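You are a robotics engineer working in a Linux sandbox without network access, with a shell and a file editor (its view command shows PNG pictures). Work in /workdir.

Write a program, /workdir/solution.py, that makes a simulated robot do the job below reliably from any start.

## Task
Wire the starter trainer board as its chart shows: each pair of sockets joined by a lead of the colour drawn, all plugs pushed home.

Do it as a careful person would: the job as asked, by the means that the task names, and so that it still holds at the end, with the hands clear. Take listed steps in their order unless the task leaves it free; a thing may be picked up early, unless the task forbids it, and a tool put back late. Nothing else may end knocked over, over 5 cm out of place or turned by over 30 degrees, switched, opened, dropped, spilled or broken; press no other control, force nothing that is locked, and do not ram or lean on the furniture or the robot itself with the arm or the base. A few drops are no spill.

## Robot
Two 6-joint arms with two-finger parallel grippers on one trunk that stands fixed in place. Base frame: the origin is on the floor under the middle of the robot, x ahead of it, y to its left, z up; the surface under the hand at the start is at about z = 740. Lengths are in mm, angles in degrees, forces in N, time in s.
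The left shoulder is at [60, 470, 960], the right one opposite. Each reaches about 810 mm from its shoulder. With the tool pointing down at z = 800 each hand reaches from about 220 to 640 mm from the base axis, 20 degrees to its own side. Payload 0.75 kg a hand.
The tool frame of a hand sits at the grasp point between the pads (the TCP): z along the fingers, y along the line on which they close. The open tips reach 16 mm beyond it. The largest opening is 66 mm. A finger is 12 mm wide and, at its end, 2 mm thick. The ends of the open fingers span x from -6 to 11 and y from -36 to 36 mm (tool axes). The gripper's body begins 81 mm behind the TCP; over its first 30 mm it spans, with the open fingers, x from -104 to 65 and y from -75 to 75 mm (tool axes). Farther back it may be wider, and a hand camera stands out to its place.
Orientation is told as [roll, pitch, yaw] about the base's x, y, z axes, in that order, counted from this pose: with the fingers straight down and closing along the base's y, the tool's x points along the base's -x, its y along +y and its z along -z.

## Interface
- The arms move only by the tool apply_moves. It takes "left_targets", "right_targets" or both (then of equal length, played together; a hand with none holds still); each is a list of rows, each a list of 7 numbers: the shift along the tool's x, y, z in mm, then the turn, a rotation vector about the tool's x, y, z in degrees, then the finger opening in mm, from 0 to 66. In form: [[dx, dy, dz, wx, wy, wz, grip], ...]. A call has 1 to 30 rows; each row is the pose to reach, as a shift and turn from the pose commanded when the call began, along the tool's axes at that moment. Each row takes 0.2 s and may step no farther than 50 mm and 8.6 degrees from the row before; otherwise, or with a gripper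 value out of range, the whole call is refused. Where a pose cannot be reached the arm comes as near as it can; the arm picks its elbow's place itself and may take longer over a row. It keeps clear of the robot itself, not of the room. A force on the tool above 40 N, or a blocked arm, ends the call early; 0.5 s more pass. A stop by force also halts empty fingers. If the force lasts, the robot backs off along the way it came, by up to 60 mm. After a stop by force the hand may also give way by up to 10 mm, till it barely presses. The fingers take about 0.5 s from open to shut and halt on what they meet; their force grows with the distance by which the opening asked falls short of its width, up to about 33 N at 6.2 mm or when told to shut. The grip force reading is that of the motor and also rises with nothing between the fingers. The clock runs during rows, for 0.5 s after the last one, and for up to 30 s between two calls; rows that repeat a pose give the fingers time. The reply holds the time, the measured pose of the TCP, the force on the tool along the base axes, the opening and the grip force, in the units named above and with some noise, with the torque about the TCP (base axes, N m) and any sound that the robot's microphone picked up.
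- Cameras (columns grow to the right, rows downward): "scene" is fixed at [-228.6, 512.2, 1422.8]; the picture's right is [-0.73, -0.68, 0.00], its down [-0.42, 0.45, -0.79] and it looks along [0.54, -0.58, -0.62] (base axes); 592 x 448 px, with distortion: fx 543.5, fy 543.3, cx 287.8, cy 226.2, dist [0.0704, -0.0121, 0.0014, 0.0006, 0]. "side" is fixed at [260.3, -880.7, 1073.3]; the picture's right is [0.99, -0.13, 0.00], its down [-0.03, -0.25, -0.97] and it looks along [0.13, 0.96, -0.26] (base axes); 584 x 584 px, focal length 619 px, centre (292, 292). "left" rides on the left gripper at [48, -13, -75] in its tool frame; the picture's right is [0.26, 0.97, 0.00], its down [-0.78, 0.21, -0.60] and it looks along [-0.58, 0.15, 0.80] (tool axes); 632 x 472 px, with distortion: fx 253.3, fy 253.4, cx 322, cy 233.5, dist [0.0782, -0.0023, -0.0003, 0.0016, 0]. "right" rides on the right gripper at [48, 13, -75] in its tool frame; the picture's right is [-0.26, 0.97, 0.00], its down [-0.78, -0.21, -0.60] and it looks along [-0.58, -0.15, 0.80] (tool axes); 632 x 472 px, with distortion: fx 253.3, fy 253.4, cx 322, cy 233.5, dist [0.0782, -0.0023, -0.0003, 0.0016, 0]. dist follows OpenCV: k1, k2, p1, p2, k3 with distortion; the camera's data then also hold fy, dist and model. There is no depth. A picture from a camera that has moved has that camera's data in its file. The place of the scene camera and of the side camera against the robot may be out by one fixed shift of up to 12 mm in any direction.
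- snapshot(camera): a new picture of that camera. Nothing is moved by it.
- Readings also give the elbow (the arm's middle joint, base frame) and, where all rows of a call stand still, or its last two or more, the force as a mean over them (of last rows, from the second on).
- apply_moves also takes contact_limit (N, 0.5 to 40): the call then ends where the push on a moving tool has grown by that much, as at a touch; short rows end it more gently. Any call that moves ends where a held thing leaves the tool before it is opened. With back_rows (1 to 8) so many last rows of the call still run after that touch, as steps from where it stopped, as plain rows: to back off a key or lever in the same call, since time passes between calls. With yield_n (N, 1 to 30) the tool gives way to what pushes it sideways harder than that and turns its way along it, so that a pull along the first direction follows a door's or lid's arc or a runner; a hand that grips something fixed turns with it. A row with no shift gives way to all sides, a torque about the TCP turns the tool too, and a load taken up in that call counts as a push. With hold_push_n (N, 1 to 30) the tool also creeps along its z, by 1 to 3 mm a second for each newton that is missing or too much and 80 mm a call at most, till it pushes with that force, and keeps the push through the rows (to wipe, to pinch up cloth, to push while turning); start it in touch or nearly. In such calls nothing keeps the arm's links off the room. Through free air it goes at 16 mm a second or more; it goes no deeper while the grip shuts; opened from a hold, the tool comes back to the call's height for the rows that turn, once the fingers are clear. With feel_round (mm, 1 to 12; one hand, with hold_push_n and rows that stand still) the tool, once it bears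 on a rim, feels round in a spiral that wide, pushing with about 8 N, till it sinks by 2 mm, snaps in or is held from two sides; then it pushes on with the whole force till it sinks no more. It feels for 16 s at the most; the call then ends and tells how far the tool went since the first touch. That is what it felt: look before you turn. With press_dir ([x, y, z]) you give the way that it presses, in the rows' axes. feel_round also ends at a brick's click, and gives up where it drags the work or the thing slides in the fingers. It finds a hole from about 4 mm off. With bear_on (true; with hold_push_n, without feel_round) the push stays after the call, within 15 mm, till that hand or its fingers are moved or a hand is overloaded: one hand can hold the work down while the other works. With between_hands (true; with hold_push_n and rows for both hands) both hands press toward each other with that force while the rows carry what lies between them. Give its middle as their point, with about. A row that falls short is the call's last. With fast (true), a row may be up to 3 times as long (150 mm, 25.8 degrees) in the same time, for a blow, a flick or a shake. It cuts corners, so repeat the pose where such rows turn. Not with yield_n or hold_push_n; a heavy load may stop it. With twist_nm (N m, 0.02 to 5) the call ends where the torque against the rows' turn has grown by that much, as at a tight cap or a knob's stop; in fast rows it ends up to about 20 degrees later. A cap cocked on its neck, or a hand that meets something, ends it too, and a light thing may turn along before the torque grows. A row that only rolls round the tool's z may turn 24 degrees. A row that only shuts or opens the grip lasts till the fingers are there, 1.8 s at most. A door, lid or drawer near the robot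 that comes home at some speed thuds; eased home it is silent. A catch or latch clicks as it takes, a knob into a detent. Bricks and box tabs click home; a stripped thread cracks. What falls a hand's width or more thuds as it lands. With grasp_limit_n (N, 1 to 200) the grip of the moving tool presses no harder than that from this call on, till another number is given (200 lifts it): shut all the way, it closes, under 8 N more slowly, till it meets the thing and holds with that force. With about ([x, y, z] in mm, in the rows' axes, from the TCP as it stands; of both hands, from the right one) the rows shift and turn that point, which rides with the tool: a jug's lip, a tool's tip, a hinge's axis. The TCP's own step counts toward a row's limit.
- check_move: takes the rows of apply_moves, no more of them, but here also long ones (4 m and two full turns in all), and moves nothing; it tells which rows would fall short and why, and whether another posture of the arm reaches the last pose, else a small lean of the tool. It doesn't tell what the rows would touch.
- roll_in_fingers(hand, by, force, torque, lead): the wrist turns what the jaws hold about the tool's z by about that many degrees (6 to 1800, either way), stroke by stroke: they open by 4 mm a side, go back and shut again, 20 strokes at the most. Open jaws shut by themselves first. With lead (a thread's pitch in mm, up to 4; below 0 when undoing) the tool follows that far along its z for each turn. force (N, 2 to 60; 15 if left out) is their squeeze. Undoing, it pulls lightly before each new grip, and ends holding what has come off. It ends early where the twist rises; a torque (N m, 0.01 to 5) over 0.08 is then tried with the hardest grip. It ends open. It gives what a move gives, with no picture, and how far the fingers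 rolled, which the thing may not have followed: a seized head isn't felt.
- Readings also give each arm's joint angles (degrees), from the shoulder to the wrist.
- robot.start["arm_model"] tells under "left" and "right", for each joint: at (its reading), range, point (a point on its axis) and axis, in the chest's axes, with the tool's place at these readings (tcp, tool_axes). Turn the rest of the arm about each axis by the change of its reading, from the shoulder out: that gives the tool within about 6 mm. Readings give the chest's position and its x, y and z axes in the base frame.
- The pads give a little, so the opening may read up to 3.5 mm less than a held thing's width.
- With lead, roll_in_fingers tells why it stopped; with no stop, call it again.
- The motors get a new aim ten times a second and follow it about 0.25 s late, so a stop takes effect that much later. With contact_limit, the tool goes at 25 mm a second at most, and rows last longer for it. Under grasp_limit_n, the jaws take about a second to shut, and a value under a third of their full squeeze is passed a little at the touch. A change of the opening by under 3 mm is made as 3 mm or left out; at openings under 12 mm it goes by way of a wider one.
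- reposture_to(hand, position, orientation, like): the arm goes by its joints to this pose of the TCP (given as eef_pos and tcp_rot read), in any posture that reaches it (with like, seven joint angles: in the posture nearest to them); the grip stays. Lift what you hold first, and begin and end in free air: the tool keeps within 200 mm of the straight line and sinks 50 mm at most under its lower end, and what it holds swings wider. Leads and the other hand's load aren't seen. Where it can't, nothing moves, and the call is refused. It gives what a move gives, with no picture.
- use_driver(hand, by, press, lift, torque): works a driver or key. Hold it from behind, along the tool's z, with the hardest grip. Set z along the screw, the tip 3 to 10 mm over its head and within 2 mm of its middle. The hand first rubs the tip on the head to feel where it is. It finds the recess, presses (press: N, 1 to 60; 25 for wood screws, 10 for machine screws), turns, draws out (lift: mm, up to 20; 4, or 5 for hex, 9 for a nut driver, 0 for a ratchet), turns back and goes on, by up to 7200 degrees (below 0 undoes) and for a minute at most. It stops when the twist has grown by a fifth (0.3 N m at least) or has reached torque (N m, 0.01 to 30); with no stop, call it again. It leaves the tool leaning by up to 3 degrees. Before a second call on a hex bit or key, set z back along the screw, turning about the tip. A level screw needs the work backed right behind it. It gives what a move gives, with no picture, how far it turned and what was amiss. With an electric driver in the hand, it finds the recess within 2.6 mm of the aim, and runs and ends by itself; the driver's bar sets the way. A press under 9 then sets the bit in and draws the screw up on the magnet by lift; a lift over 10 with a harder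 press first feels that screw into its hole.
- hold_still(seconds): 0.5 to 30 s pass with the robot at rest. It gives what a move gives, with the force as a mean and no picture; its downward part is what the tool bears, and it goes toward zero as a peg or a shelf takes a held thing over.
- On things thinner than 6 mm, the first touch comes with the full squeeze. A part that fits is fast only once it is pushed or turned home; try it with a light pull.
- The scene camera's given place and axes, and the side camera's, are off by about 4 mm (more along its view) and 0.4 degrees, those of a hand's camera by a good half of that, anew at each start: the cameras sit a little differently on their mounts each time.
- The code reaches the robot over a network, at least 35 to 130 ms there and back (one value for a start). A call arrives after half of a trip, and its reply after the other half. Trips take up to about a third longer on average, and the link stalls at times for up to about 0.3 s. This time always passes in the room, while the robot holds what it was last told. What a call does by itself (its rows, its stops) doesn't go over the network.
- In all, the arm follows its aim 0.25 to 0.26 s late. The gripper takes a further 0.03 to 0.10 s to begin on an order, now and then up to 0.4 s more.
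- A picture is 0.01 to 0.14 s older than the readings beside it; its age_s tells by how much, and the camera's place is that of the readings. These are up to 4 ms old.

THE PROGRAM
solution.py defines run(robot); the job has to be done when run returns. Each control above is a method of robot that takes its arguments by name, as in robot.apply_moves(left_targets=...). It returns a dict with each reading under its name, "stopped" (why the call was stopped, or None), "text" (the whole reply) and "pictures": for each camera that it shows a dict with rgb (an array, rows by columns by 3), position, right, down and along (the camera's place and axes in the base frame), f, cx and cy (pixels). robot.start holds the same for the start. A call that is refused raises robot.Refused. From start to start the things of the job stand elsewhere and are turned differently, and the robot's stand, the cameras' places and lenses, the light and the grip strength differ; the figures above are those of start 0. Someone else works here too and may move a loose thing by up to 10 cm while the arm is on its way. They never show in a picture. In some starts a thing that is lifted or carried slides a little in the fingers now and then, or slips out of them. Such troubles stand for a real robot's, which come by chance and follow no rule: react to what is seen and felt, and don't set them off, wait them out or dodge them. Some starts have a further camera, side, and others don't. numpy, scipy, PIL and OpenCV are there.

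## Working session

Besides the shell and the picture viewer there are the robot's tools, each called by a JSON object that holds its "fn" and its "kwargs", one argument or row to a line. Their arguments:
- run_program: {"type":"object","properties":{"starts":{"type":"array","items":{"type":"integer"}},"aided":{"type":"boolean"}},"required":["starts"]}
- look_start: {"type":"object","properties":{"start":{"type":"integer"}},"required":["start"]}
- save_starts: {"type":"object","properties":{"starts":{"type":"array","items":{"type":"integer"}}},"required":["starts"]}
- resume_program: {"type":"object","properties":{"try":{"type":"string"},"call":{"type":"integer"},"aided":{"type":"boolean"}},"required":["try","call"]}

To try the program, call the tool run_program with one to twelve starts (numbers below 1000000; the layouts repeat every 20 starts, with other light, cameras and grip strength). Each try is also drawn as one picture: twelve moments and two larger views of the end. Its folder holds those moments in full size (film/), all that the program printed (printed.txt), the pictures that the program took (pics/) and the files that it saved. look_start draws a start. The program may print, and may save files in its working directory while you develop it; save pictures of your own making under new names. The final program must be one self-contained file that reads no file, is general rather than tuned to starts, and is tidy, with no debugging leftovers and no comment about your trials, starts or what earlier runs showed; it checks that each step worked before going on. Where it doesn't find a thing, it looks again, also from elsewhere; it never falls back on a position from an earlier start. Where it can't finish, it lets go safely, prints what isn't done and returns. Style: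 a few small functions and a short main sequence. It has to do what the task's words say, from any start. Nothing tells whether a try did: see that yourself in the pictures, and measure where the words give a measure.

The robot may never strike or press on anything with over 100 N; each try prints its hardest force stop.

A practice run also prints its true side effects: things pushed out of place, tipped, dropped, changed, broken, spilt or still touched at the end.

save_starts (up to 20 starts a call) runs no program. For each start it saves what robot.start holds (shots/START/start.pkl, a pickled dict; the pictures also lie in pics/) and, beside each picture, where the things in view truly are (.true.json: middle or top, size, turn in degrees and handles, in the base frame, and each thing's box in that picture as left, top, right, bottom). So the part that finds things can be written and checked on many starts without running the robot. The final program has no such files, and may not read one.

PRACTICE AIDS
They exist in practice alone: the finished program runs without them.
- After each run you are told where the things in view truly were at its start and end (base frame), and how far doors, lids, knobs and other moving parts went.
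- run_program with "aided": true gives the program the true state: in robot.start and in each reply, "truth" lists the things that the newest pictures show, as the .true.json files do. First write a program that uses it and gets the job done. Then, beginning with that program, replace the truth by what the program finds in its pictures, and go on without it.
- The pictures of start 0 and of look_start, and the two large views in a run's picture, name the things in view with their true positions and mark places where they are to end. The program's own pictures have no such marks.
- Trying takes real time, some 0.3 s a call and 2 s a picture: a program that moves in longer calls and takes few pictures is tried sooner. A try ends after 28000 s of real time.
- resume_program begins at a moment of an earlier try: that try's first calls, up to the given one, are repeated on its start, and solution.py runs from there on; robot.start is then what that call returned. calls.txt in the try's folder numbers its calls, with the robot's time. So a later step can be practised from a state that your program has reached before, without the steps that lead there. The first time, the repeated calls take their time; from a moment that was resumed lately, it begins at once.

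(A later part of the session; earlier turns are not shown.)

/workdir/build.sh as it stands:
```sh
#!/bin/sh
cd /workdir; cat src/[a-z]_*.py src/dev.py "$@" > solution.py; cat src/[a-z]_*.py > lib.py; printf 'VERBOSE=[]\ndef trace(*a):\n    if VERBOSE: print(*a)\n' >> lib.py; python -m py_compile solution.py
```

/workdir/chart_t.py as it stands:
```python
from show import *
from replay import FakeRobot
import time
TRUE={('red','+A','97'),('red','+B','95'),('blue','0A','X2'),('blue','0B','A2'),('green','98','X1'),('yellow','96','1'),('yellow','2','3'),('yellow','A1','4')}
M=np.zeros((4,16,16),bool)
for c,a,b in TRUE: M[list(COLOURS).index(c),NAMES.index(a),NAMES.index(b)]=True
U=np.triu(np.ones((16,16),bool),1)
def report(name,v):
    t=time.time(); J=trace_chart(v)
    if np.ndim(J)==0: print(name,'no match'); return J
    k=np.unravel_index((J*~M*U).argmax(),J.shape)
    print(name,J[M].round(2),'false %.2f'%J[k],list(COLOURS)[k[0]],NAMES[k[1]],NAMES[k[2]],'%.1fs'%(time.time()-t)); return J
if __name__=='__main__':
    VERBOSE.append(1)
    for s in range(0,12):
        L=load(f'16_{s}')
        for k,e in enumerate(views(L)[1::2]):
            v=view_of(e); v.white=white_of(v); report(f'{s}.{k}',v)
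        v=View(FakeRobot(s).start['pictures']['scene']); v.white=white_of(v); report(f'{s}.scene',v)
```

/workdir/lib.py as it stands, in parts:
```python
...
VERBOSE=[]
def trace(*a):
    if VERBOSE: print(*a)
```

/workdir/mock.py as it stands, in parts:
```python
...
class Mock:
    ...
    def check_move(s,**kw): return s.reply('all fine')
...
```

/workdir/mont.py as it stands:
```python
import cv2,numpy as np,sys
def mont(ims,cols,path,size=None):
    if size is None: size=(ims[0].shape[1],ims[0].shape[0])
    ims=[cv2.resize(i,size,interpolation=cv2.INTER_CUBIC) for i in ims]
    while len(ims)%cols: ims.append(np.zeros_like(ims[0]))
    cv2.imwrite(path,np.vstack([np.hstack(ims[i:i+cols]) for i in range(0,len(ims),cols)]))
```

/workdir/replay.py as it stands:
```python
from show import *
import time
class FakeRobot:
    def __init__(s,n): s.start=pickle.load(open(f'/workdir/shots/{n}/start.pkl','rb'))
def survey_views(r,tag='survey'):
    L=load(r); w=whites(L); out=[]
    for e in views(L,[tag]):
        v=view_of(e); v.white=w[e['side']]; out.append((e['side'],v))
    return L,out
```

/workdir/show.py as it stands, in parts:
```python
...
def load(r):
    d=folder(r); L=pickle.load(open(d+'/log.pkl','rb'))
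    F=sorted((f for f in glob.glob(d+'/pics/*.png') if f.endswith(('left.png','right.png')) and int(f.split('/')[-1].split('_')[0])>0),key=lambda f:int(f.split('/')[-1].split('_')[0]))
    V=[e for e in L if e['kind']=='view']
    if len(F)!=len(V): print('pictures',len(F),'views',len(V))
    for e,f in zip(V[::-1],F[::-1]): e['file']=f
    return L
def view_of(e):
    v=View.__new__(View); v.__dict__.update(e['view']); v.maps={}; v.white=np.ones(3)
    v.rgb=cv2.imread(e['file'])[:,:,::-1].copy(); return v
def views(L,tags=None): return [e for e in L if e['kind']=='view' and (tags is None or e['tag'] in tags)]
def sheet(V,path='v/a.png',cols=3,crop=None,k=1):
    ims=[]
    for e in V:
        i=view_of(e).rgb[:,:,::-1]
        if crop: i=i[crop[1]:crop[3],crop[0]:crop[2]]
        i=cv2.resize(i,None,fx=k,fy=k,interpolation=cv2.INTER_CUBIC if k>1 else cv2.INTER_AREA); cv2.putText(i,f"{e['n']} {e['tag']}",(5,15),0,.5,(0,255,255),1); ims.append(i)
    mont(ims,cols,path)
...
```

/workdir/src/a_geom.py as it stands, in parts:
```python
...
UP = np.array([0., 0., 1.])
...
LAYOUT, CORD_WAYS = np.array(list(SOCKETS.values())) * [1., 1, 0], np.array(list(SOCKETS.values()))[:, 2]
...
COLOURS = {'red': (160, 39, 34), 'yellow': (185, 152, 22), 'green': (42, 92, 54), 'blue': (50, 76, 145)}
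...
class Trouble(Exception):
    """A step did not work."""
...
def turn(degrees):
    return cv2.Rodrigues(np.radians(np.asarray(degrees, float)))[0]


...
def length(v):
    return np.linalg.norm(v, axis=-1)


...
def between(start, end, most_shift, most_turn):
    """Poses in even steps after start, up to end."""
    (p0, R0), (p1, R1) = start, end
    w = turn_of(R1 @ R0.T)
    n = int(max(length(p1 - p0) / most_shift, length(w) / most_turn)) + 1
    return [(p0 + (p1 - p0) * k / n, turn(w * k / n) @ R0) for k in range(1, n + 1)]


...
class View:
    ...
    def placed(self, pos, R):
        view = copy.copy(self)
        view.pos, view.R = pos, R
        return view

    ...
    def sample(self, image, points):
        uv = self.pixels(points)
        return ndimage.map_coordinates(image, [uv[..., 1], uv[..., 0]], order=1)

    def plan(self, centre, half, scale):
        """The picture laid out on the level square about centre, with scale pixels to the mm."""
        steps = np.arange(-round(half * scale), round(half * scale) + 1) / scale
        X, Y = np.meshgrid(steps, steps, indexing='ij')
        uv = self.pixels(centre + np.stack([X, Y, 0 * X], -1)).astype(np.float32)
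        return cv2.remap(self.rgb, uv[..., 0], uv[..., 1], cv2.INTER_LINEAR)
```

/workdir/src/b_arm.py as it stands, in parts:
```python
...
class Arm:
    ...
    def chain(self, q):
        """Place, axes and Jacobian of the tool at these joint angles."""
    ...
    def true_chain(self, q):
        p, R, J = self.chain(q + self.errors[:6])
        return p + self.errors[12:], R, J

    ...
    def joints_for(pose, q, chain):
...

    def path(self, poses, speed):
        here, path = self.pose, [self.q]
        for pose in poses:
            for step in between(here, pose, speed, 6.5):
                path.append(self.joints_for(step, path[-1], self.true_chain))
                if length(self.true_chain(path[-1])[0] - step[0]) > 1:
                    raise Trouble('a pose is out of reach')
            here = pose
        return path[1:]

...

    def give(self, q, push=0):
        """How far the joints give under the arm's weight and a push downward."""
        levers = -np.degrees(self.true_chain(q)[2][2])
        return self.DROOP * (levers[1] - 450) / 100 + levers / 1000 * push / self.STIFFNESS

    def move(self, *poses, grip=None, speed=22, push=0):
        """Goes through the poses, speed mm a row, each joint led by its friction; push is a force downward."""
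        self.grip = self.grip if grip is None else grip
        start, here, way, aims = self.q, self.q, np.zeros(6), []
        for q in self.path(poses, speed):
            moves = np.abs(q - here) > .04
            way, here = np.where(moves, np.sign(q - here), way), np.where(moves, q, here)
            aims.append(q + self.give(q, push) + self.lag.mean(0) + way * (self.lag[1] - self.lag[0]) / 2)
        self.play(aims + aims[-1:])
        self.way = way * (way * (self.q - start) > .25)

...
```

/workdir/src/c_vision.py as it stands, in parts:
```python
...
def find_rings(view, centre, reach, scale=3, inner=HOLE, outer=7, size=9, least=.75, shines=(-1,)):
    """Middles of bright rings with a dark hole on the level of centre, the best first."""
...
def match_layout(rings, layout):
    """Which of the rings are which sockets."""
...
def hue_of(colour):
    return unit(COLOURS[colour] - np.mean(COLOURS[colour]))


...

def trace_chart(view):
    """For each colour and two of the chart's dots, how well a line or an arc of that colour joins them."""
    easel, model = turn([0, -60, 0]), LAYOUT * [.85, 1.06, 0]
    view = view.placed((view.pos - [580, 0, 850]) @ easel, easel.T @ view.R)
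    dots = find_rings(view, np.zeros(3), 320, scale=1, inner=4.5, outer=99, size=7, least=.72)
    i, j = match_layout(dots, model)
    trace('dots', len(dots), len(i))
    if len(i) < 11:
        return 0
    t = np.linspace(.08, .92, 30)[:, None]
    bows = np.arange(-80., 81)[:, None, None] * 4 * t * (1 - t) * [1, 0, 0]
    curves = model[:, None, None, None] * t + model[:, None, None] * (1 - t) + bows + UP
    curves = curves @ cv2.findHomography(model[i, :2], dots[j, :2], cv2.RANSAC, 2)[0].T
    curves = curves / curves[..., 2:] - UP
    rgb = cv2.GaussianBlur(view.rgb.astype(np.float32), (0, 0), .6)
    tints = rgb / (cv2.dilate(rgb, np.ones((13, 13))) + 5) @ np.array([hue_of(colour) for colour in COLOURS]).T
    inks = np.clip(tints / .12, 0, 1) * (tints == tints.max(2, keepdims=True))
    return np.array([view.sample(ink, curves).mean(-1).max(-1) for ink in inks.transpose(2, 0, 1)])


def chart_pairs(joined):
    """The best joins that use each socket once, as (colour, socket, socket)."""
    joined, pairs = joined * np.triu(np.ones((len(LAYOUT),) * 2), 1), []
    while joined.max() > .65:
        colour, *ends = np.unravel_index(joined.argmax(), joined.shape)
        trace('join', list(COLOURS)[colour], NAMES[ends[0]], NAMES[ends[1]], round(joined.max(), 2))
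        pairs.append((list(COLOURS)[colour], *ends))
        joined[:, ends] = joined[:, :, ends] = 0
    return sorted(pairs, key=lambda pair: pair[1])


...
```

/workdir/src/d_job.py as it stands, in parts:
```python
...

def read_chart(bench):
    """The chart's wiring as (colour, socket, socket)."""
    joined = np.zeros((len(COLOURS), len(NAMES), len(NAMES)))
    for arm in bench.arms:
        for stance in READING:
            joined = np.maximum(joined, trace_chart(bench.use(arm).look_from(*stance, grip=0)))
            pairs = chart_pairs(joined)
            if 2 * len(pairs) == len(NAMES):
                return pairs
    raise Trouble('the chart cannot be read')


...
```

{"fn": "run_program", "kwargs": {
  "starts": [110,114,117,118,111,116,119,107]
}}

```text
start 110: the program ran to its end; ended at 932 s after 631 calls; force stops 0; side effects: none; picture: runs/017_start110/film.png
truly, at the start (base frame, mm): red patch lead middle [237.0, 323.0, 750.0]; red banana plug middle [219.0, 220.0, 769.0], turned -180.0 degrees; red banana plug middle [255.0, 220.0, 769.0], turned 180.0 degrees; red patch lead middle [309.0, 323.0, 750.0]; red banana plug middle [291.0, 220.0, 769.0], turned -180.0 degrees; red banana plug middle [327.0, 220.0, 769.0], turned 180.0 degrees; blue patch lead middle [381.0, 323.0, 750.0]; blue banana plug middle [363.0, 220.0, 769.0], turned -180.0 degrees; blue banana plug middle [399.0, 220.0, 769.0], turned 180.0 degrees; green patch lead middle [453.0, 323.0, 750.0]; green banana plug middle [435.0, 220.0, 769.0], turned -180.0 degrees; green banana plug middle [471.0, 220.0, 769.0], turned 180.0 degrees; yellow patch lead middle [237.0, -323.0, 750.0]; yellow banana plug middle [219.0, -220.0, 769.0],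 turned 0.0 degrees; yellow banana plug middle [255.0, -220.0, 769.0], turned 0.0 degrees; yellow patch lead middle [309.0, -323.0, 750.0]
truly, at the end (base frame, mm): red patch lead middle [286.0, 114.0, 766.0]; red banana plug middle [374.0, 18.0, 785.0], turned -101.0 degrees; red banana plug middle [374.0, 148.0, 785.0], turned -141.0 degrees; red patch lead middle [288.0, 28.0, 775.0]; red banana plug middle [374.0, -38.0, 785.0], turned -74.0 degrees; red banana plug middle [374.0, 120.0, 785.0], turned -30.0 degrees; blue patch lead middle [359.0, 175.0, 790.0]; blue banana plug middle [270.0, 125.0, 785.0], turned 158.0 degrees; blue banana plug middle [374.0, 92.0, 785.0], turned -152.0 degrees; green patch lead middle [374.0, 128.0, 788.0]; green banana plug middle [270.0, 95.0, 785.0], turned 123.0 degrees; green banana plug middle [374.0, -10.0, 785.0], turned 157.0 degrees; yellow patch lead middle [268.0, -125.0, 765.0]; yellow banana plug middle [270.0, -15.0, 785.0], turned -28.0 degrees; yellow banana plug middle [374.0, -66.0, 785.0], turned -47.0 degrees; yellow patch lead middle [297.0, -208.0, 770.0]
69 ('TROUBLE', 'connect', Trouble('a pose is out of reach'))
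81 ('TROUBLE', 'connect', Trouble('a pose is out of reach'))
263 ('NO SNAP',)

start 114: the program ran to its end; ended at 768 s after 507 calls; force stops 0; side effects: none; picture: runs/017_start114/film.png
truly, at the start (base frame, mm): red patch lead middle [237.0, 323.0, 750.0]; red banana plug middle [219.0, 220.0, 769.0], turned 180.0 degrees; red banana plug middle [255.0, 220.0, 769.0], turned 180.0 degrees; red patch lead middle [309.0, 323.0, 750.0]; red banana plug middle [291.0, 220.0, 769.0], turned 180.0 degrees; red banana plug middle [327.0, 220.0, 769.0], turned 180.0 degrees; blue patch lead middle [381.0, 323.0, 750.0]; blue banana plug middle [363.0, 220.0, 769.0], turned 180.0 degrees; blue banana plug middle [399.0, 220.0, 769.0], turned 180.0 degrees; green patch lead middle [453.0, 323.0, 750.0]; green banana plug middle [435.0, 220.0, 769.0], turned 180.0 degrees; green banana plug middle [471.0, 220.0, 769.0], turned 180.0 degrees; yellow patch lead middle [237.0, -323.0, 750.0]; yellow banana plug middle [219.0, -220.0, 769.0], turned 0.0 degrees; yellow banana plug middle [255.0, -220.0, 769.0], turned 0.0 degrees; yellow patch lead middle [309.0, -323.0, 750.0]
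truly, at the end (base frame, mm): red patch lead middle [280.0, 108.0, 766.0]; red banana plug middle [374.0, 18.0, 785.0], turned -107.0 degrees; red banana plug middle [374.0, 148.0, 785.0], turned -122.0 degrees; red patch lead middle [289.0, 28.0, 776.0]; red banana plug middle [374.0, -38.0, 785.0], turned -74.0 degrees; red banana plug middle [374.0, 120.0, 785.0], turned -24.0 degrees; blue patch lead middle [355.0, 189.0, 779.0]; blue banana plug middle [270.0, 125.0, 785.0], turned 160.0 degrees; blue banana plug middle [374.0, 92.0, 785.0], turned -149.0 degrees; green patch lead middle [366.0, 131.0, 776.0]; green banana plug middle [270.0, 95.0, 785.0], turned 129.0 degrees; green banana plug middle [374.0, -10.0, 785.0], turned 157.0 degrees; yellow patch lead middle [271.0, -128.0, 765.0]; yellow banana plug middle [270.0, -15.0, 785.0], turned -22.0 degrees; yellow banana plug middle [374.0, -66.0, 785.0], turned -44.0 degrees; yellow patch lead middle [292.0, -208.0, 770.0]
51 ('TROUBLE', 'connect', Trouble('a pose is out of reach'))
63 ('TROUBLE', 'connect', Trouble('a pose is out of reach'))

start 117: the program ran to its end; ended at 799 s after 517 calls; force stops 0; side effects: none; picture: runs/017_start117/film.png
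truly, at the start (base frame, mm): red patch lead middle [237.0, 323.0, 750.0]; red banana plug middle [219.0, 220.0, 769.0], turned -180.0 degrees; red banana plug middle [255.0, 220.0, 769.0], turned 180.0 degrees; red patch lead middle [309.0, 323.0, 750.0]; red banana plug middle [291.0, 220.0, 769.0], turned -180.0 degrees; red banana plug middle [327.0, 220.0, 769.0], turned 180.0 degrees; blue patch lead middle [381.0, 323.0, 750.0]; blue banana plug middle [363.0, 220.0, 769.0], turned -180.0 degrees; blue banana plug middle [399.0, 220.0, 769.0], turned 180.0 degrees; green patch lead middle [453.0, 323.0, 750.0]; green banana plug middle [435.0, 220.0, 769.0], turned -180.0 degrees; green banana plug middle [471.0, 220.0, 769.0], turned 180.0 degrees; yellow patch lead middle [237.0, -323.0, 750.0]; yellow banana plug middle [219.0, -220.0, 769.0], turned 0.0 degrees; yellow banana plug middle [255.0, -220.0, 769.0], turned 0.0 degrees; yellow patch lead middle [309.0, -323.0, 750.0]
truly, at the end (base frame, mm): red patch lead middle [282.0, 110.0, 766.0]; red banana plug middle [374.0, 18.0, 785.0], turned -103.0 degrees; red banana plug middle [374.0, 148.0, 785.0], turned -128.0 degrees; red patch lead middle [287.0, 30.0, 777.0]; red banana plug middle [374.0, -38.0, 785.0], turned -80.0 degrees; red banana plug middle [374.0, 120.0, 785.0], turned -31.0 degrees; blue patch lead middle [357.0, 185.0, 780.0]; blue banana plug middle [270.0, 125.0, 785.0], turned 156.0 degrees; blue banana plug middle [374.0, 92.0, 785.0], turned -149.0 degrees; green patch lead middle [370.0, 129.0, 774.0]; green banana plug middle [270.0, 95.0, 785.0], turned 137.0 degrees; green banana plug middle [374.0, -10.0, 785.0], turned 149.0 degrees; yellow patch lead middle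 [267.0, -125.0, 765.0]; yellow banana plug middle [270.0, -15.0, 785.0], turned -30.0 degrees; yellow banana plug middle [374.0, -66.0, 785.0], turned -42.0 degrees; yellow patch lead middle [300.0, -209.0, 770.0]
51 ('TROUBLE', 'connect', Trouble('a pose is out of reach'))

start 118: the program ran to its end; ended at 38 s after 26 calls; force stops 0; side effects: none; picture: runs/017_start118/film.png
truly, at the start (base frame, mm): red patch lead middle [237.0, 323.0, 750.0]; red banana plug middle [219.0, 220.0, 769.0], turned 180.0 degrees; red banana plug middle [255.0, 220.0, 769.0], turned 180.0 degrees; red patch lead middle [309.0, 323.0, 750.0]; red banana plug middle [291.0, 220.0, 769.0], turned 180.0 degrees; red banana plug middle [327.0, 220.0, 769.0], turned 180.0 degrees; blue patch lead middle [381.0, 323.0, 750.0]; blue banana plug middle [363.0, 220.0, 769.0], turned 180.0 degrees; blue banana plug middle [399.0, 220.0, 769.0], turned 180.0 degrees; green patch lead middle [453.0, 323.0, 750.0]; green banana plug middle [435.0, 220.0, 769.0], turned 180.0 degrees; green banana plug middle [471.0, 220.0, 769.0], turned 180.0 degrees; yellow patch lead middle [237.0, -323.0, 750.0]; yellow banana plug middle [219.0, -220.0, 769.0], turned 0.0 degrees; yellow banana plug middle [255.0, -220.0, 769.0], turned 0.0 degrees; yellow patch lead middle [309.0, -323.0, 750.0]
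truly, at the end (base frame, mm): red patch lead middle [237.0, 323.0, 750.0]; red banana plug middle [219.0, 220.0, 769.0], turned 180.0 degrees; red banana plug middle [255.0, 220.0, 769.0], turned 180.0 degrees; red patch lead middle [309.0, 323.0, 750.0]; red banana plug middle [291.0, 220.0, 769.0], turned 180.0 degrees; red banana plug middle [327.0, 220.0, 769.0], turned 180.0 degrees; blue patch lead middle [381.0, 323.0, 750.0]; blue banana plug middle [363.0, 220.0, 769.0], turned 180.0 degrees; blue banana plug middle [399.0, 220.0, 769.0], turned 180.0 degrees; green patch lead middle [453.0, 323.0, 750.0]; green banana plug middle [435.0, 220.0, 769.0], turned 180.0 degrees; green banana plug middle [471.0, 220.0, 769.0], turned 180.0 degrees; yellow patch lead middle [237.0, -323.0, 750.0]; yellow banana plug middle [219.0, -220.0, 769.0], turned 0.0 degrees; yellow banana plug middle [255.0, -220.0, 769.0], turned 0.0 degrees; yellow patch lead middle [309.0, -323.0, 750.0]
Not done: the chart cannot be read.

start 111: the program ran to its end; ended at 770 s after 519 calls; force stops 0; side effects: none; picture: runs/017_start111/film.png
truly, at the start (base frame, mm): red patch lead middle [237.0, 323.0, 750.0]; red banana plug middle [219.0, 220.0, 769.0], turned 180.0 degrees; red banana plug middle [255.0, 220.0, 769.0], turned 180.0 degrees; red patch lead middle [309.0, 323.0, 750.0]; red banana plug middle [291.0, 220.0, 769.0], turned 180.0 degrees; red banana plug middle [327.0, 220.0, 769.0], turned 180.0 degrees; blue patch lead middle [381.0, 323.0, 750.0]; blue banana plug middle [363.0, 220.0, 769.0], turned 180.0 degrees; blue banana plug middle [399.0, 220.0, 769.0], turned 180.0 degrees; green patch lead middle [453.0,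 323.0, 750.0]; green banana plug middle [435.0, 220.0, 769.0], turned 180.0 degrees; green banana plug middle [471.0, 220.0, 769.0], turned 180.0 degrees; yellow patch lead middle [237.0, -323.0, 750.0]; yellow banana plug middle [219.0, -220.0, 769.0], turned 0.0 degrees; yellow banana plug middle [255.0, -220.0, 769.0], turned 0.0 degrees; yellow patch lead middle [309.0, -323.0, 750.0]
truly, at the end (base frame, mm): red patch lead middle [286.0, 114.0, 766.0]; red banana plug middle [374.0, 18.0, 785.0], turned -104.0 degrees; red banana plug middle [374.0, 148.0, 785.0], turned -141.0 degrees; red patch lead middle [287.0, 27.0, 775.0]; red banana plug middle [374.0, -38.0, 785.0], turned -75.0 degrees; red banana plug middle [374.0, 120.0, 785.0], turned -33.0 degrees; blue patch lead middle [359.0, 176.0, 790.0]; blue banana plug middle [270.0, 125.0, 785.0], turned 158.0 degrees; blue banana plug middle [374.0, 92.0, 785.0], turned -150.0 degrees; green patch lead middle [371.0, 129.0, 788.0]; green banana plug middle [270.0, 95.0, 785.0], turned 123.0 degrees; green banana plug middle [374.0, -10.0, 785.0], turned 148.0 degrees; yellow patch lead middle [267.0, -124.0, 766.0]; yellow banana plug middle [270.0, -15.0, 785.0], turned -30.0 degrees; yellow banana plug middle [374.0, -66.0, 785.0], turned -48.0 degrees; yellow patch lead middle [298.0, -206.0, 771.0]
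51 ('TROUBLE', 'connect', Trouble('a pose is out of reach'))

start 116: the program ran to its end; ended at 801 s after 518 calls; force stops 0; side effects: none; picture: runs/017_start116/film.png
truly, at the start (base frame, mm): red patch lead middle [237.0, 323.0, 750.0]; red banana plug middle [219.0, 220.0, 769.0], turned 180.0 degrees; red banana plug middle [255.0, 220.0, 769.0], turned 180.0 degrees; red patch lead middle [309.0, 323.0, 750.0]; red banana plug middle [291.0, 220.0, 769.0], turned 180.0 degrees; red banana plug middle [327.0, 220.0, 769.0], turned 180.0 degrees; blue patch lead middle [381.0, 323.0, 750.0]; blue banana plug middle [363.0, 220.0, 769.0], turned 180.0 degrees; blue banana plug middle [399.0, 220.0, 769.0], turned 180.0 degrees; green patch lead middle [453.0, 323.0, 750.0]; green banana plug middle [435.0, 220.0, 769.0], turned 180.0 degrees; green banana plug middle [471.0, 220.0, 769.0], turned 180.0 degrees; yellow patch lead middle [237.0, -323.0, 750.0]; yellow banana plug middle [219.0, -220.0, 769.0], turned 0.0 degrees; yellow banana plug middle [255.0, -220.0, 769.0], turned 0.0 degrees; yellow patch lead middle [309.0, -323.0, 750.0]
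truly, at the end (base frame, mm): red patch lead middle [289.0, 115.0, 766.0]; red banana plug middle [374.0, 18.0, 785.0], turned -102.0 degrees; red banana plug middle [374.0, 148.0, 785.0], turned -152.0 degrees; red patch lead middle [288.0, 28.0, 778.0]; red banana plug middle [374.0, -38.0, 785.0], turned -75.0 degrees; red banana plug middle [374.0, 120.0, 785.0], turned -31.0 degrees; blue patch lead middle [358.0, 182.0, 787.0]; blue banana plug middle [270.0, 125.0, 785.0], turned 159.0 degrees; blue banana plug middle [374.0, 92.0, 785.0], turned -151.0 degrees; green patch lead middle [368.0, 130.0, 783.0]; green banana plug middle [270.0, 95.0, 785.0], turned 122.0 degrees; green banana plug middle [374.0, -10.0, 785.0], turned 152.0 degrees; yellow patch lead middle [267.0, -125.0, 765.0]; yellow banana plug middle [270.0, -15.0, 785.0], turned -30.0 degrees; yellow banana plug middle [374.0, -66.0, 785.0], turned -46.0 degrees; yellow patch lead middle [296.0, -207.0, 770.0]
51 ('TROUBLE', 'connect', Trouble('a pose is out of reach'))

start 119: the program ran to its end; ended at 817 s after 559 calls; force stops 0; side effects: none; picture: runs/017_start119/film.png
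truly, at the start (base frame, mm): red patch lead middle [237.0, 323.0, 750.0]; red banana plug middle [219.0, 220.0, 769.0], turned 180.0 degrees; red banana plug middle [255.0, 220.0, 769.0], turned 180.0 degrees; red patch lead middle [309.0, 323.0, 750.0]; red banana plug middle [291.0, 220.0, 769.0], turned 180.0 degrees; red banana plug middle [327.0, 220.0, 769.0], turned 180.0 degrees; blue patch lead middle [381.0, 323.0, 750.0]; blue banana plug middle [363.0, 220.0, 769.0], turned 180.0 degrees; blue banana plug middle [399.0, 220.0, 769.0], turned 180.0 degrees; green patch lead middle [453.0, 323.0, 750.0]; green banana plug middle [435.0, 220.0, 769.0], turned 180.0 degrees; green banana plug middle [471.0, 220.0, 769.0], turned 180.0 degrees; yellow patch lead middle [237.0, -323.0, 750.0]; yellow banana plug middle [219.0, -220.0, 769.0], turned 0.0 degrees; yellow banana plug middle [255.0, -220.0, 769.0], turned 0.0 degrees; yellow patch lead middle [309.0, -323.0, 750.0]
truly, at the end (base frame, mm): red patch lead middle [281.0, 104.0, 766.0]; red banana plug middle [374.0, 18.0, 785.0], turned -91.0 degrees; red banana plug middle [374.0, 148.0, 785.0], turned -125.0 degrees; red patch lead middle [287.0, 28.0, 775.0]; red banana plug middle [374.0, -38.0, 785.0], turned -73.0 degrees; red banana plug middle [374.0, 120.0, 785.0], turned -33.0 degrees; blue patch lead middle [357.0, 186.0, 782.0]; blue banana plug middle [270.0, 125.0, 785.0], turned 157.0 degrees; blue banana plug middle [374.0, 92.0, 785.0], turned -150.0 degrees; green patch lead middle [368.0, 129.0, 779.0]; green banana plug middle [270.0, 95.0, 785.0], turned 111.0 degrees; green banana plug middle [374.0, -10.0, 785.0], turned 151.0 degrees; yellow patch lead middle [267.0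, -125.0, 766.0]; yellow banana plug middle [270.0, -15.0, 785.0], turned -29.0 degrees; yellow banana plug middle [374.0, -66.0, 785.0], turned -47.0 degrees; yellow patch lead middle [296.0, -207.0, 770.0]
57 ('TROUBLE', 'connect', Trouble('a pose is out of reach'))
512 ('NO SNAP',)

start 107: the program ran to its end; ended at 805 s after 539 calls; force stops 0; side effects: none; picture: runs/017_start107/film.png
truly, at the start (base frame, mm): red patch lead middle [237.0, 323.0, 750.0]; red banana plug middle [219.0, 220.0, 769.0], turned -180.0 degrees; red banana plug middle [255.0, 220.0, 769.0], turned 180.0 degrees; red patch lead middle [309.0, 323.0, 750.0]; red banana plug middle [291.0, 220.0, 769.0], turned -180.0 degrees; red banana plug middle [327.0, 220.0, 769.0], turned 180.0 degrees; blue patch lead middle [381.0, 323.0, 750.0]; blue banana plug middle [363.0, 220.0, 769.0], turned -180.0 degrees; blue banana plug middle [399.0, 220.0, 769.0], turned 180.0 degrees; green patch lead middle [453.0, 323.0, 750.0]; green banana plug middle [435.0, 220.0, 769.0], turned -180.0 degrees; green banana plug middle [471.0, 220.0, 769.0], turned 180.0 degrees; yellow patch lead middle [237.0, -323.0, 750.0]; yellow banana plug middle [219.0, -220.0, 769.0], turned 0.0 degrees; yellow banana plug middle [255.0, -220.0, 769.0], turned 0.0 degrees; yellow patch lead middle [309.0, -323.0, 750.0]
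truly, at the end (base frame, mm): red patch lead middle [280.0, 106.0, 766.0]; red banana plug middle [374.0, 18.0, 785.0], turned -104.0 degrees; red banana plug middle [374.0, 148.0, 785.0], turned -120.0 degrees; red patch lead middle [288.0, 28.0, 778.0]; red banana plug middle [374.0, -38.0, 785.0], turned -73.0 degrees; red banana plug middle [374.0, 120.0, 785.0], turned -32.0 degrees; blue patch lead middle [355.0, 189.0, 779.0]; blue banana plug middle [270.0, 125.0, 785.0], turned 160.0 degrees; blue banana plug middle [374.0, 92.0, 785.0], turned -151.0 degrees; green patch lead middle [370.0, 128.0, 776.0]; green banana plug middle [270.0, 95.0, 785.0], turned 110.0 degrees; green banana plug middle [374.0, -10.0, 785.0], turned 149.0 degrees; yellow patch lead middle [270.0, -127.0, 765.0]; yellow banana plug middle [270.0, -15.0, 785.0], turned -25.0 degrees; yellow banana plug middle [374.0, -66.0, 785.0], turned -46.0 degrees; yellow patch lead middle [297.0, -210.0, 770.0]
51 ('TROUBLE', 'connect', Trouble('a pose is out of reach'))
```

```bash
cd /workdir; cat runs/017_start118/trace.txt | grep -v join | head -20; grep -A24 "==== 1 " runs/017_start114/trace.txt | cut -c1-220; python - <<'E'
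from show import *
L=load('17_118'); sheet(views(L)[:8],'v/a.png',4,k=.75)
import chart_t
for e in views(L)[:8]: chart_t.report(e['n'],view_of(e))
E
```

```text
[4 6s] dots 20 10
[6 8s] dots 23 10
[8 10s] dots 21 9
[10 12s] dots 21 11
[14 22s] dots 17 10
[16 24s] dots 21 9
[18 26s] dots 16 10
[20 28s] dots 21 10
[26 38s] real time 35.47710299491882
[42 68s] ==== 1 right yellow
[46 82s] locate [ 217.06 -221.24  792.14] [0.   0.01 1.  ] foot [-0.95  0.43  0.14] boot -90 score 0.64
[47 82s] offset 45
[49 84s] locate [ 216.48 -221.24  792.14] [ 0.02 -0.    1.  ] foot [-1.05  0.46  0.  ] boot -90 score 0.53
[50 86s] !! apply_moves ["right hand out of reach, approached as far as the arm can: row 3 (row 3: the arm would meet the robot's body; short by 7.0 mm and 0.0 degrees)"]
[51 87s] TROUBLE connect a pose is out of reach
[57 93s] locate [ 217.33 -221.44  792.12] [-0.    0.02  1.  ] foot [-0.56 -0.17  0.13] boot -90 score 0.61
[58 93s] offset 45
[59 93s] offset 60
[61 96s] locate [ 216.63 -221.2   792.12] [ 0.01 -0.    1.  ] foot [-1.18  0.98 -0.01] boot -90 score 0.52
[62 97s] !! apply_moves ["right hand out of reach, approached as far as the arm can: row 2 (row 2: the arm would meet the robot's body; short by 8.0 mm and 0.0 degrees)"]
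[63 98s] TROUBLE connect a pose is out of reach
[69 105s] locate [ 217.   -221.27  792.11] [-0.01 -0.02  1.  ] foot [-0.62  1.29  0.12] boot -90 score 0.65
[70 105s] offset 45
[71 105s] offset 60
[72 105s] offset -45
[74 111s] locate [ 217.14 -221.99  792.18] [ 0.01 -0.01  1.  ] foot [-0.65 -0.88  0.07] boot -90 score 0.54
[76 114s] settle 1 [-0.2  -0.87 -5.17]
[77 115s] closed 10.6 [-0.05  0.02 -5.18]
[80 121s] held 10.6 [-1.2   0.37 -4.89] tip [ 9.76 -0.28 39.78] [-0.14 -0.28  0.18] score 0.36
[84 125s] settle 3 [ 0.42  0.17 -4.51]
[86 127s] hop 0 ring [0.12 0.28 0.  ] pushed [ 0.26 -0.59 -4.09]
[87 128s] push t12 [  0.43  -1.42 -10.36] [7.2, 10.8, 18.0] 23.9 False
[88 131s] push t16 [  0.16  -1.13 -14.24] [-2.2, -3.5, 16.6] 23.9 False
[89 134s] push t18 [  0.25  -1.46 -18.45] [-2.6, -2.6, 16.8] 23.4 True
4 no match
6 no match
8 no match
10 [0.9  0.81 0.93 0.93 1.   0.52 0.82 0.79] false 1.00 yellow 3 2 0.6s
14 no match
16 no match
18 no match
20 no match
```

View /workdir/v/a.png

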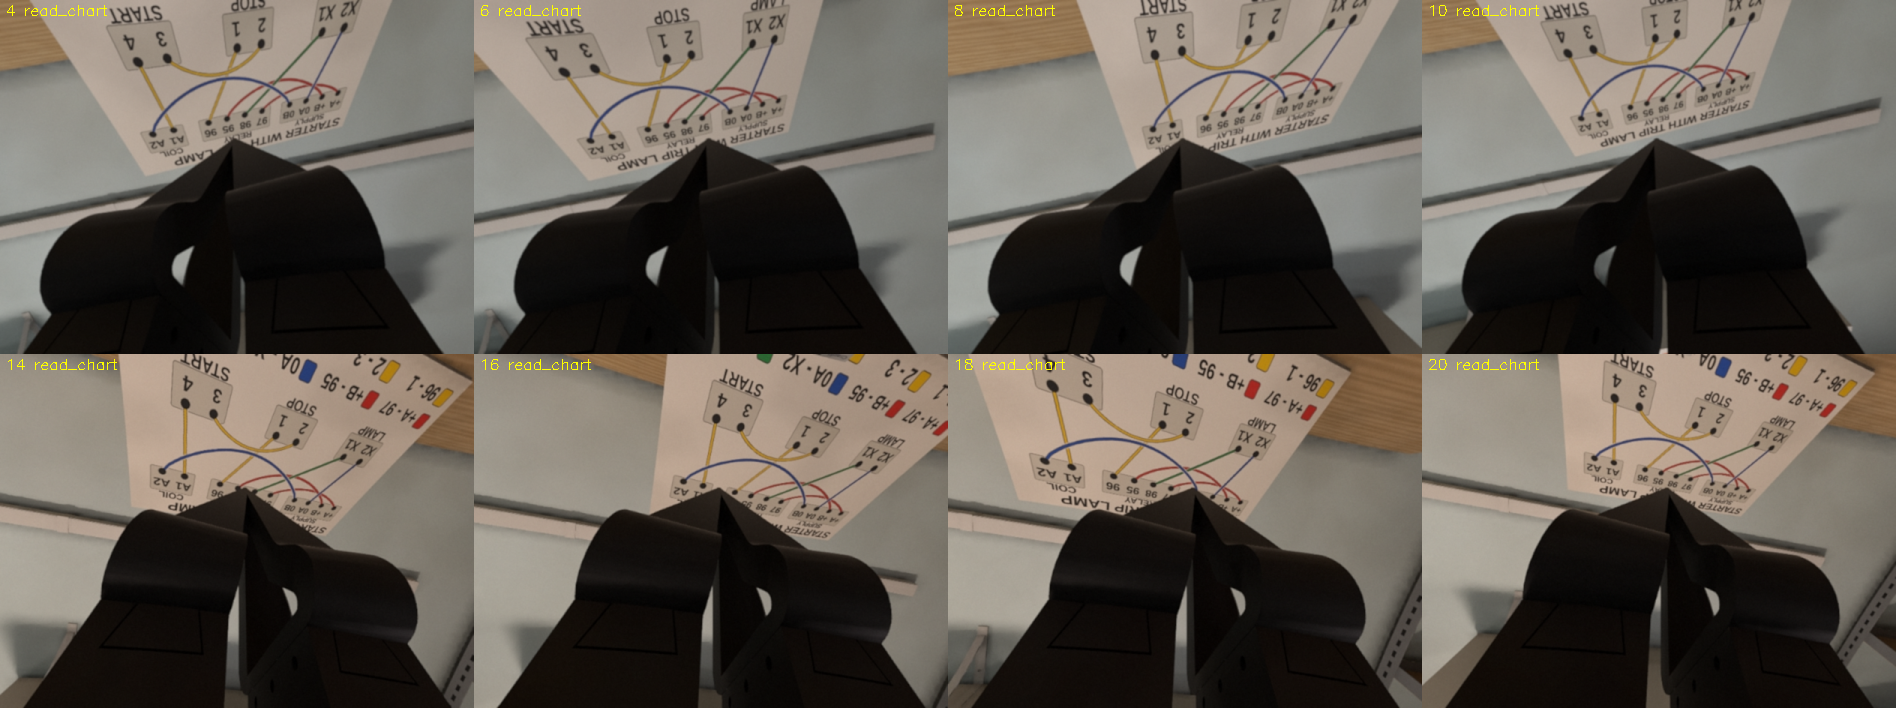

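```bash
cd /workdir; python - <<'E'
s=open('src/b_arm.py').read()
a=s.index("    def path("); b=s.index("    def give(")
s=s[:a]+'''    def path(self, q, poses, speed):
        """Joint angles in small steps from q through the poses."""
        here, path = self.true_chain(q)[:2], [q]
        for pose in poses:
            for step in between(here, pose, speed, 6.5):
                path.append(self.joints_for(step, path[-1], self.true_chain))
                if length(self.true_chain(path[-1])[0] - step[0]) > 1:
                    raise Trouble('a pose is out of reach')
            here = pose
        return path[1:]

    def reaches(self, *poses):
        """Whether the arm can go through the poses, with its elbow well bent."""
        joints = [self.q]
        try:
            for pose in poses:
                joints.append(self.path(joints[-1], [pose], 60)[-1])
        except Trouble:
            return False
        rows = self.rows([self.chain(q)[:2] for q in joints[1:]], self.grip)
        return min(q[2] for q in joints[1:]) > 35 and 'fall short' not in self.robot.check_move(**rows)['text']

'''+s[b:]
s=s.replace("for q in self.path(poses, speed):","for q in self.path(self.q, poses, speed):")
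open('src/b_arm.py','w').write(s)
s=open('src/c_vision.py').read()
a=s.index("def trace_chart("); b=s.index("def chart_pairs(")
s=s[:a]+'''def find_chart(view, yaw):
    """Takes the chart to be turned by yaw. Gives how many dots fit, the view in its frame, and the map of the board onto it."""
    easel, model = turn(UP * yaw) @ turn([0, -60, 0]), LAYOUT * [.85, 1.06, 0]
    view = view.placed((view.pos - [580, 0, 850]) @ easel, easel.T @ view.R)
    dots = find_rings(view, np.zeros(3), 320, scale=1, inner=4.5, outer=99, size=7, least=.72)
    i, j = match_layout(dots, model)
    if len(i) < 12:
        return 0, view, None
    onto, fits = cv2.findHomography(LAYOUT[i, :2], dots[j, :2], cv2.RANSAC, 2)
    return fits.sum(), view, onto


def trace_chart(view):
    """For each colour and two of the chart's dots, how well a line or an arc of that colour joins them."""
    count, view, onto = max((find_chart(view, yaw) for yaw in range(-30, 31, 10)), key=lambda found: found[0])
    trace('dots', count)
    if count < 12:
        return 0
    t = np.linspace(.08, .92, 30)[:, None]
    bows = np.arange(-90., 91)[:, None, None] * 4 * t * (1 - t) * [1, 0, 0]
    curves = (LAYOUT[:, None, None, None] * t + LAYOUT[:, None, None] * (1 - t) + bows + UP) @ onto.T
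    curves = curves / curves[..., 2:] - UP
    rgb = cv2.GaussianBlur(view.rgb.astype(np.float32), (0, 0), .6)
    tints = rgb / (cv2.dilate(rgb, np.ones((13, 13))) + 5) @ np.array([hue_of(colour) for colour in COLOURS]).T
    inks = np.clip(tints / .1, 0, 1) * (tints == tints.max(2, keepdims=True))
    return np.array([view.sample(ink, curves).mean(-1).max(-1) for ink in inks.transpose(2, 0, 1)])


'''+s[b:]
open('src/c_vision.py','w').write(s)
E
./build.sh; sed -i 's/M\[list(COLOURS).index(c),NAMES.index(a),NAMES.index(b)\]=True/M[(list(COLOURS).index(c),*sorted((NAMES.index(a),NAMES.index(b))))]=True/' chart_t.py; python - <<'E' | paste - -
from chart_t import *
VERBOSE.append(1)
for s in (118,110,114,117,111,116,119,107):
    for e in views(load(f'17_{s}'),['read_chart']): report(f"{s}.{e['n']}",view_of(e))
E
```

```text
dots 16	118.4 [0.92 0.83 0.94 0.94 1.   0.72 0.84 0.96] false 0.77 red +A 0A 1.2s
dots 16	118.6 [0.92 0.84 0.94 0.94 1.   0.81 0.83 0.99] false 0.78 red +A 0A 1.1s
dots 16	118.8 [0.93 0.82 0.94 0.94 1.   0.6  0.84 0.87] false 0.75 red +A 0A 1.0s
dots 16	118.10 [0.91 0.83 0.93 0.93 1.   0.62 0.84 0.92] false 0.78 red +A 0A 1.0s
dots 14	118.14 [0.92 0.83 0.94 0.94 1.   0.64 0.83 0.72] false 0.77 red +A 0A 1.1s
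dots 16	118.16 [0.92 0.83 0.94 0.94 1.   0.53 0.84 0.61] false 0.78 red +A 0A 1.2s
dots 15	118.18 [0.92 0.83 0.95 0.95 1.   0.82 0.83 0.93] false 0.77 red +A 0A 1.0s
dots 16	118.20 [0.92 0.82 0.94 0.94 1.   0.53 0.83 0.61] false 0.79 red +A 0A 1.4s
dots 0	110.4 no match
dots 0	110.6 no match
dots 0	110.8 no match
dots 0	110.10 no match
dots 14	110.14 [0.91 0.85 0.95 0.94 1.   0.93 0.81 0.98] false 0.75 red +A 0A 1.0s
dots 14	110.16 [0.92 0.81 0.94 0.94 1.   0.87 0.83 0.85] false 0.75 red +A 0A 0.8s
dots 12	110.18 [0.93 0.84 0.95 0.95 1.   0.95 0.8  1.  ] false 0.76 red +A 0A 0.9s
dots 16	110.20 [0.91 0.82 0.94 0.95 1.   0.89 0.83 0.9 ] false 0.77 red +A 0A 1.0s
dots 16	114.4 [0.92 0.83 0.95 0.93 1.   0.94 0.81 1.  ] false 0.76 yellow 1 3 0.9s
dots 16	117.4 [0.92 0.82 0.95 0.95 1.   0.94 0.81 1.  ] false 0.74 yellow 1 3 1.0s
dots 15	111.4 [0.91 0.82 0.94 0.93 1.   0.92 0.85 1.  ] false 0.75 yellow 1 3 1.1s
dots 16	116.4 [0.92 0.84 0.94 0.93 1.   0.95 0.83 1.  ] false 0.76 yellow 1 3 1.1s
dots 14	119.4 [0.93 0.82 0.95 0.93 1.   0.96 0.81 1.  ] false 0.75 yellow 1 3 0.9s
dots 13	119.6 [0.92 0.84 0.94 0.93 1.   0.85 0.81 1.  ] false 0.76 yellow 1 3 0.8s
dots 12	119.8 [0.8  0.81 0.95 0.94 1.   0.92 0.8  0.7 ] false 0.75 yellow 1 3 0.9s
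dots 15	119.10 [0.93 0.82 0.94 0.94 1.   0.96 0.82 1.  ] false 0.77 yellow 1 3 1.0s
dots 16	107.4 [0.92 0.83 0.95 0.94 1.   0.92 0.83 1.  ] false 0.77 yellow 1 3 1.1s
```

```bash
cd /workdir; python - <<'E'
from chart_t import *
ims=[]
for r,k,yaw in (('17_110',0,0),('17_110',3,0),('17_119',0,0),('17_118',3,-20)):
    v=view_of(views(load(r),['read_chart'])[k])
    print([find_chart(v,y)[0] for y in range(-30,31,10)])
    ims.append(v.rgb[:,:,::-1])
    n,w,onto=find_chart(v,yaw)
    d=find_rings(w, np.zeros(3), 320, scale=1, inner=4.5, outer=99, size=7, least=.72)
    im=np.ascontiguousarray(w.plan(np.zeros(3),316,1)[::-1,::-1,::-1])
    for p in d: cv2.circle(im,(int(316-p[1]),int(316-p[0])),9,(255,0,255),1)
    ims.append(im[80:552,:632])
mont(ims,4,'v/a.png')
E
```

```text
[0, 0, 0, 0, 0, 0, 0]
[0, 0, 0, 0, 0, 0, 0]
[0, 0, 0, 0, np.uint64(14), 0, 0]
[0, np.uint64(16), np.uint64(14), 0, 0, 0, 0]
```

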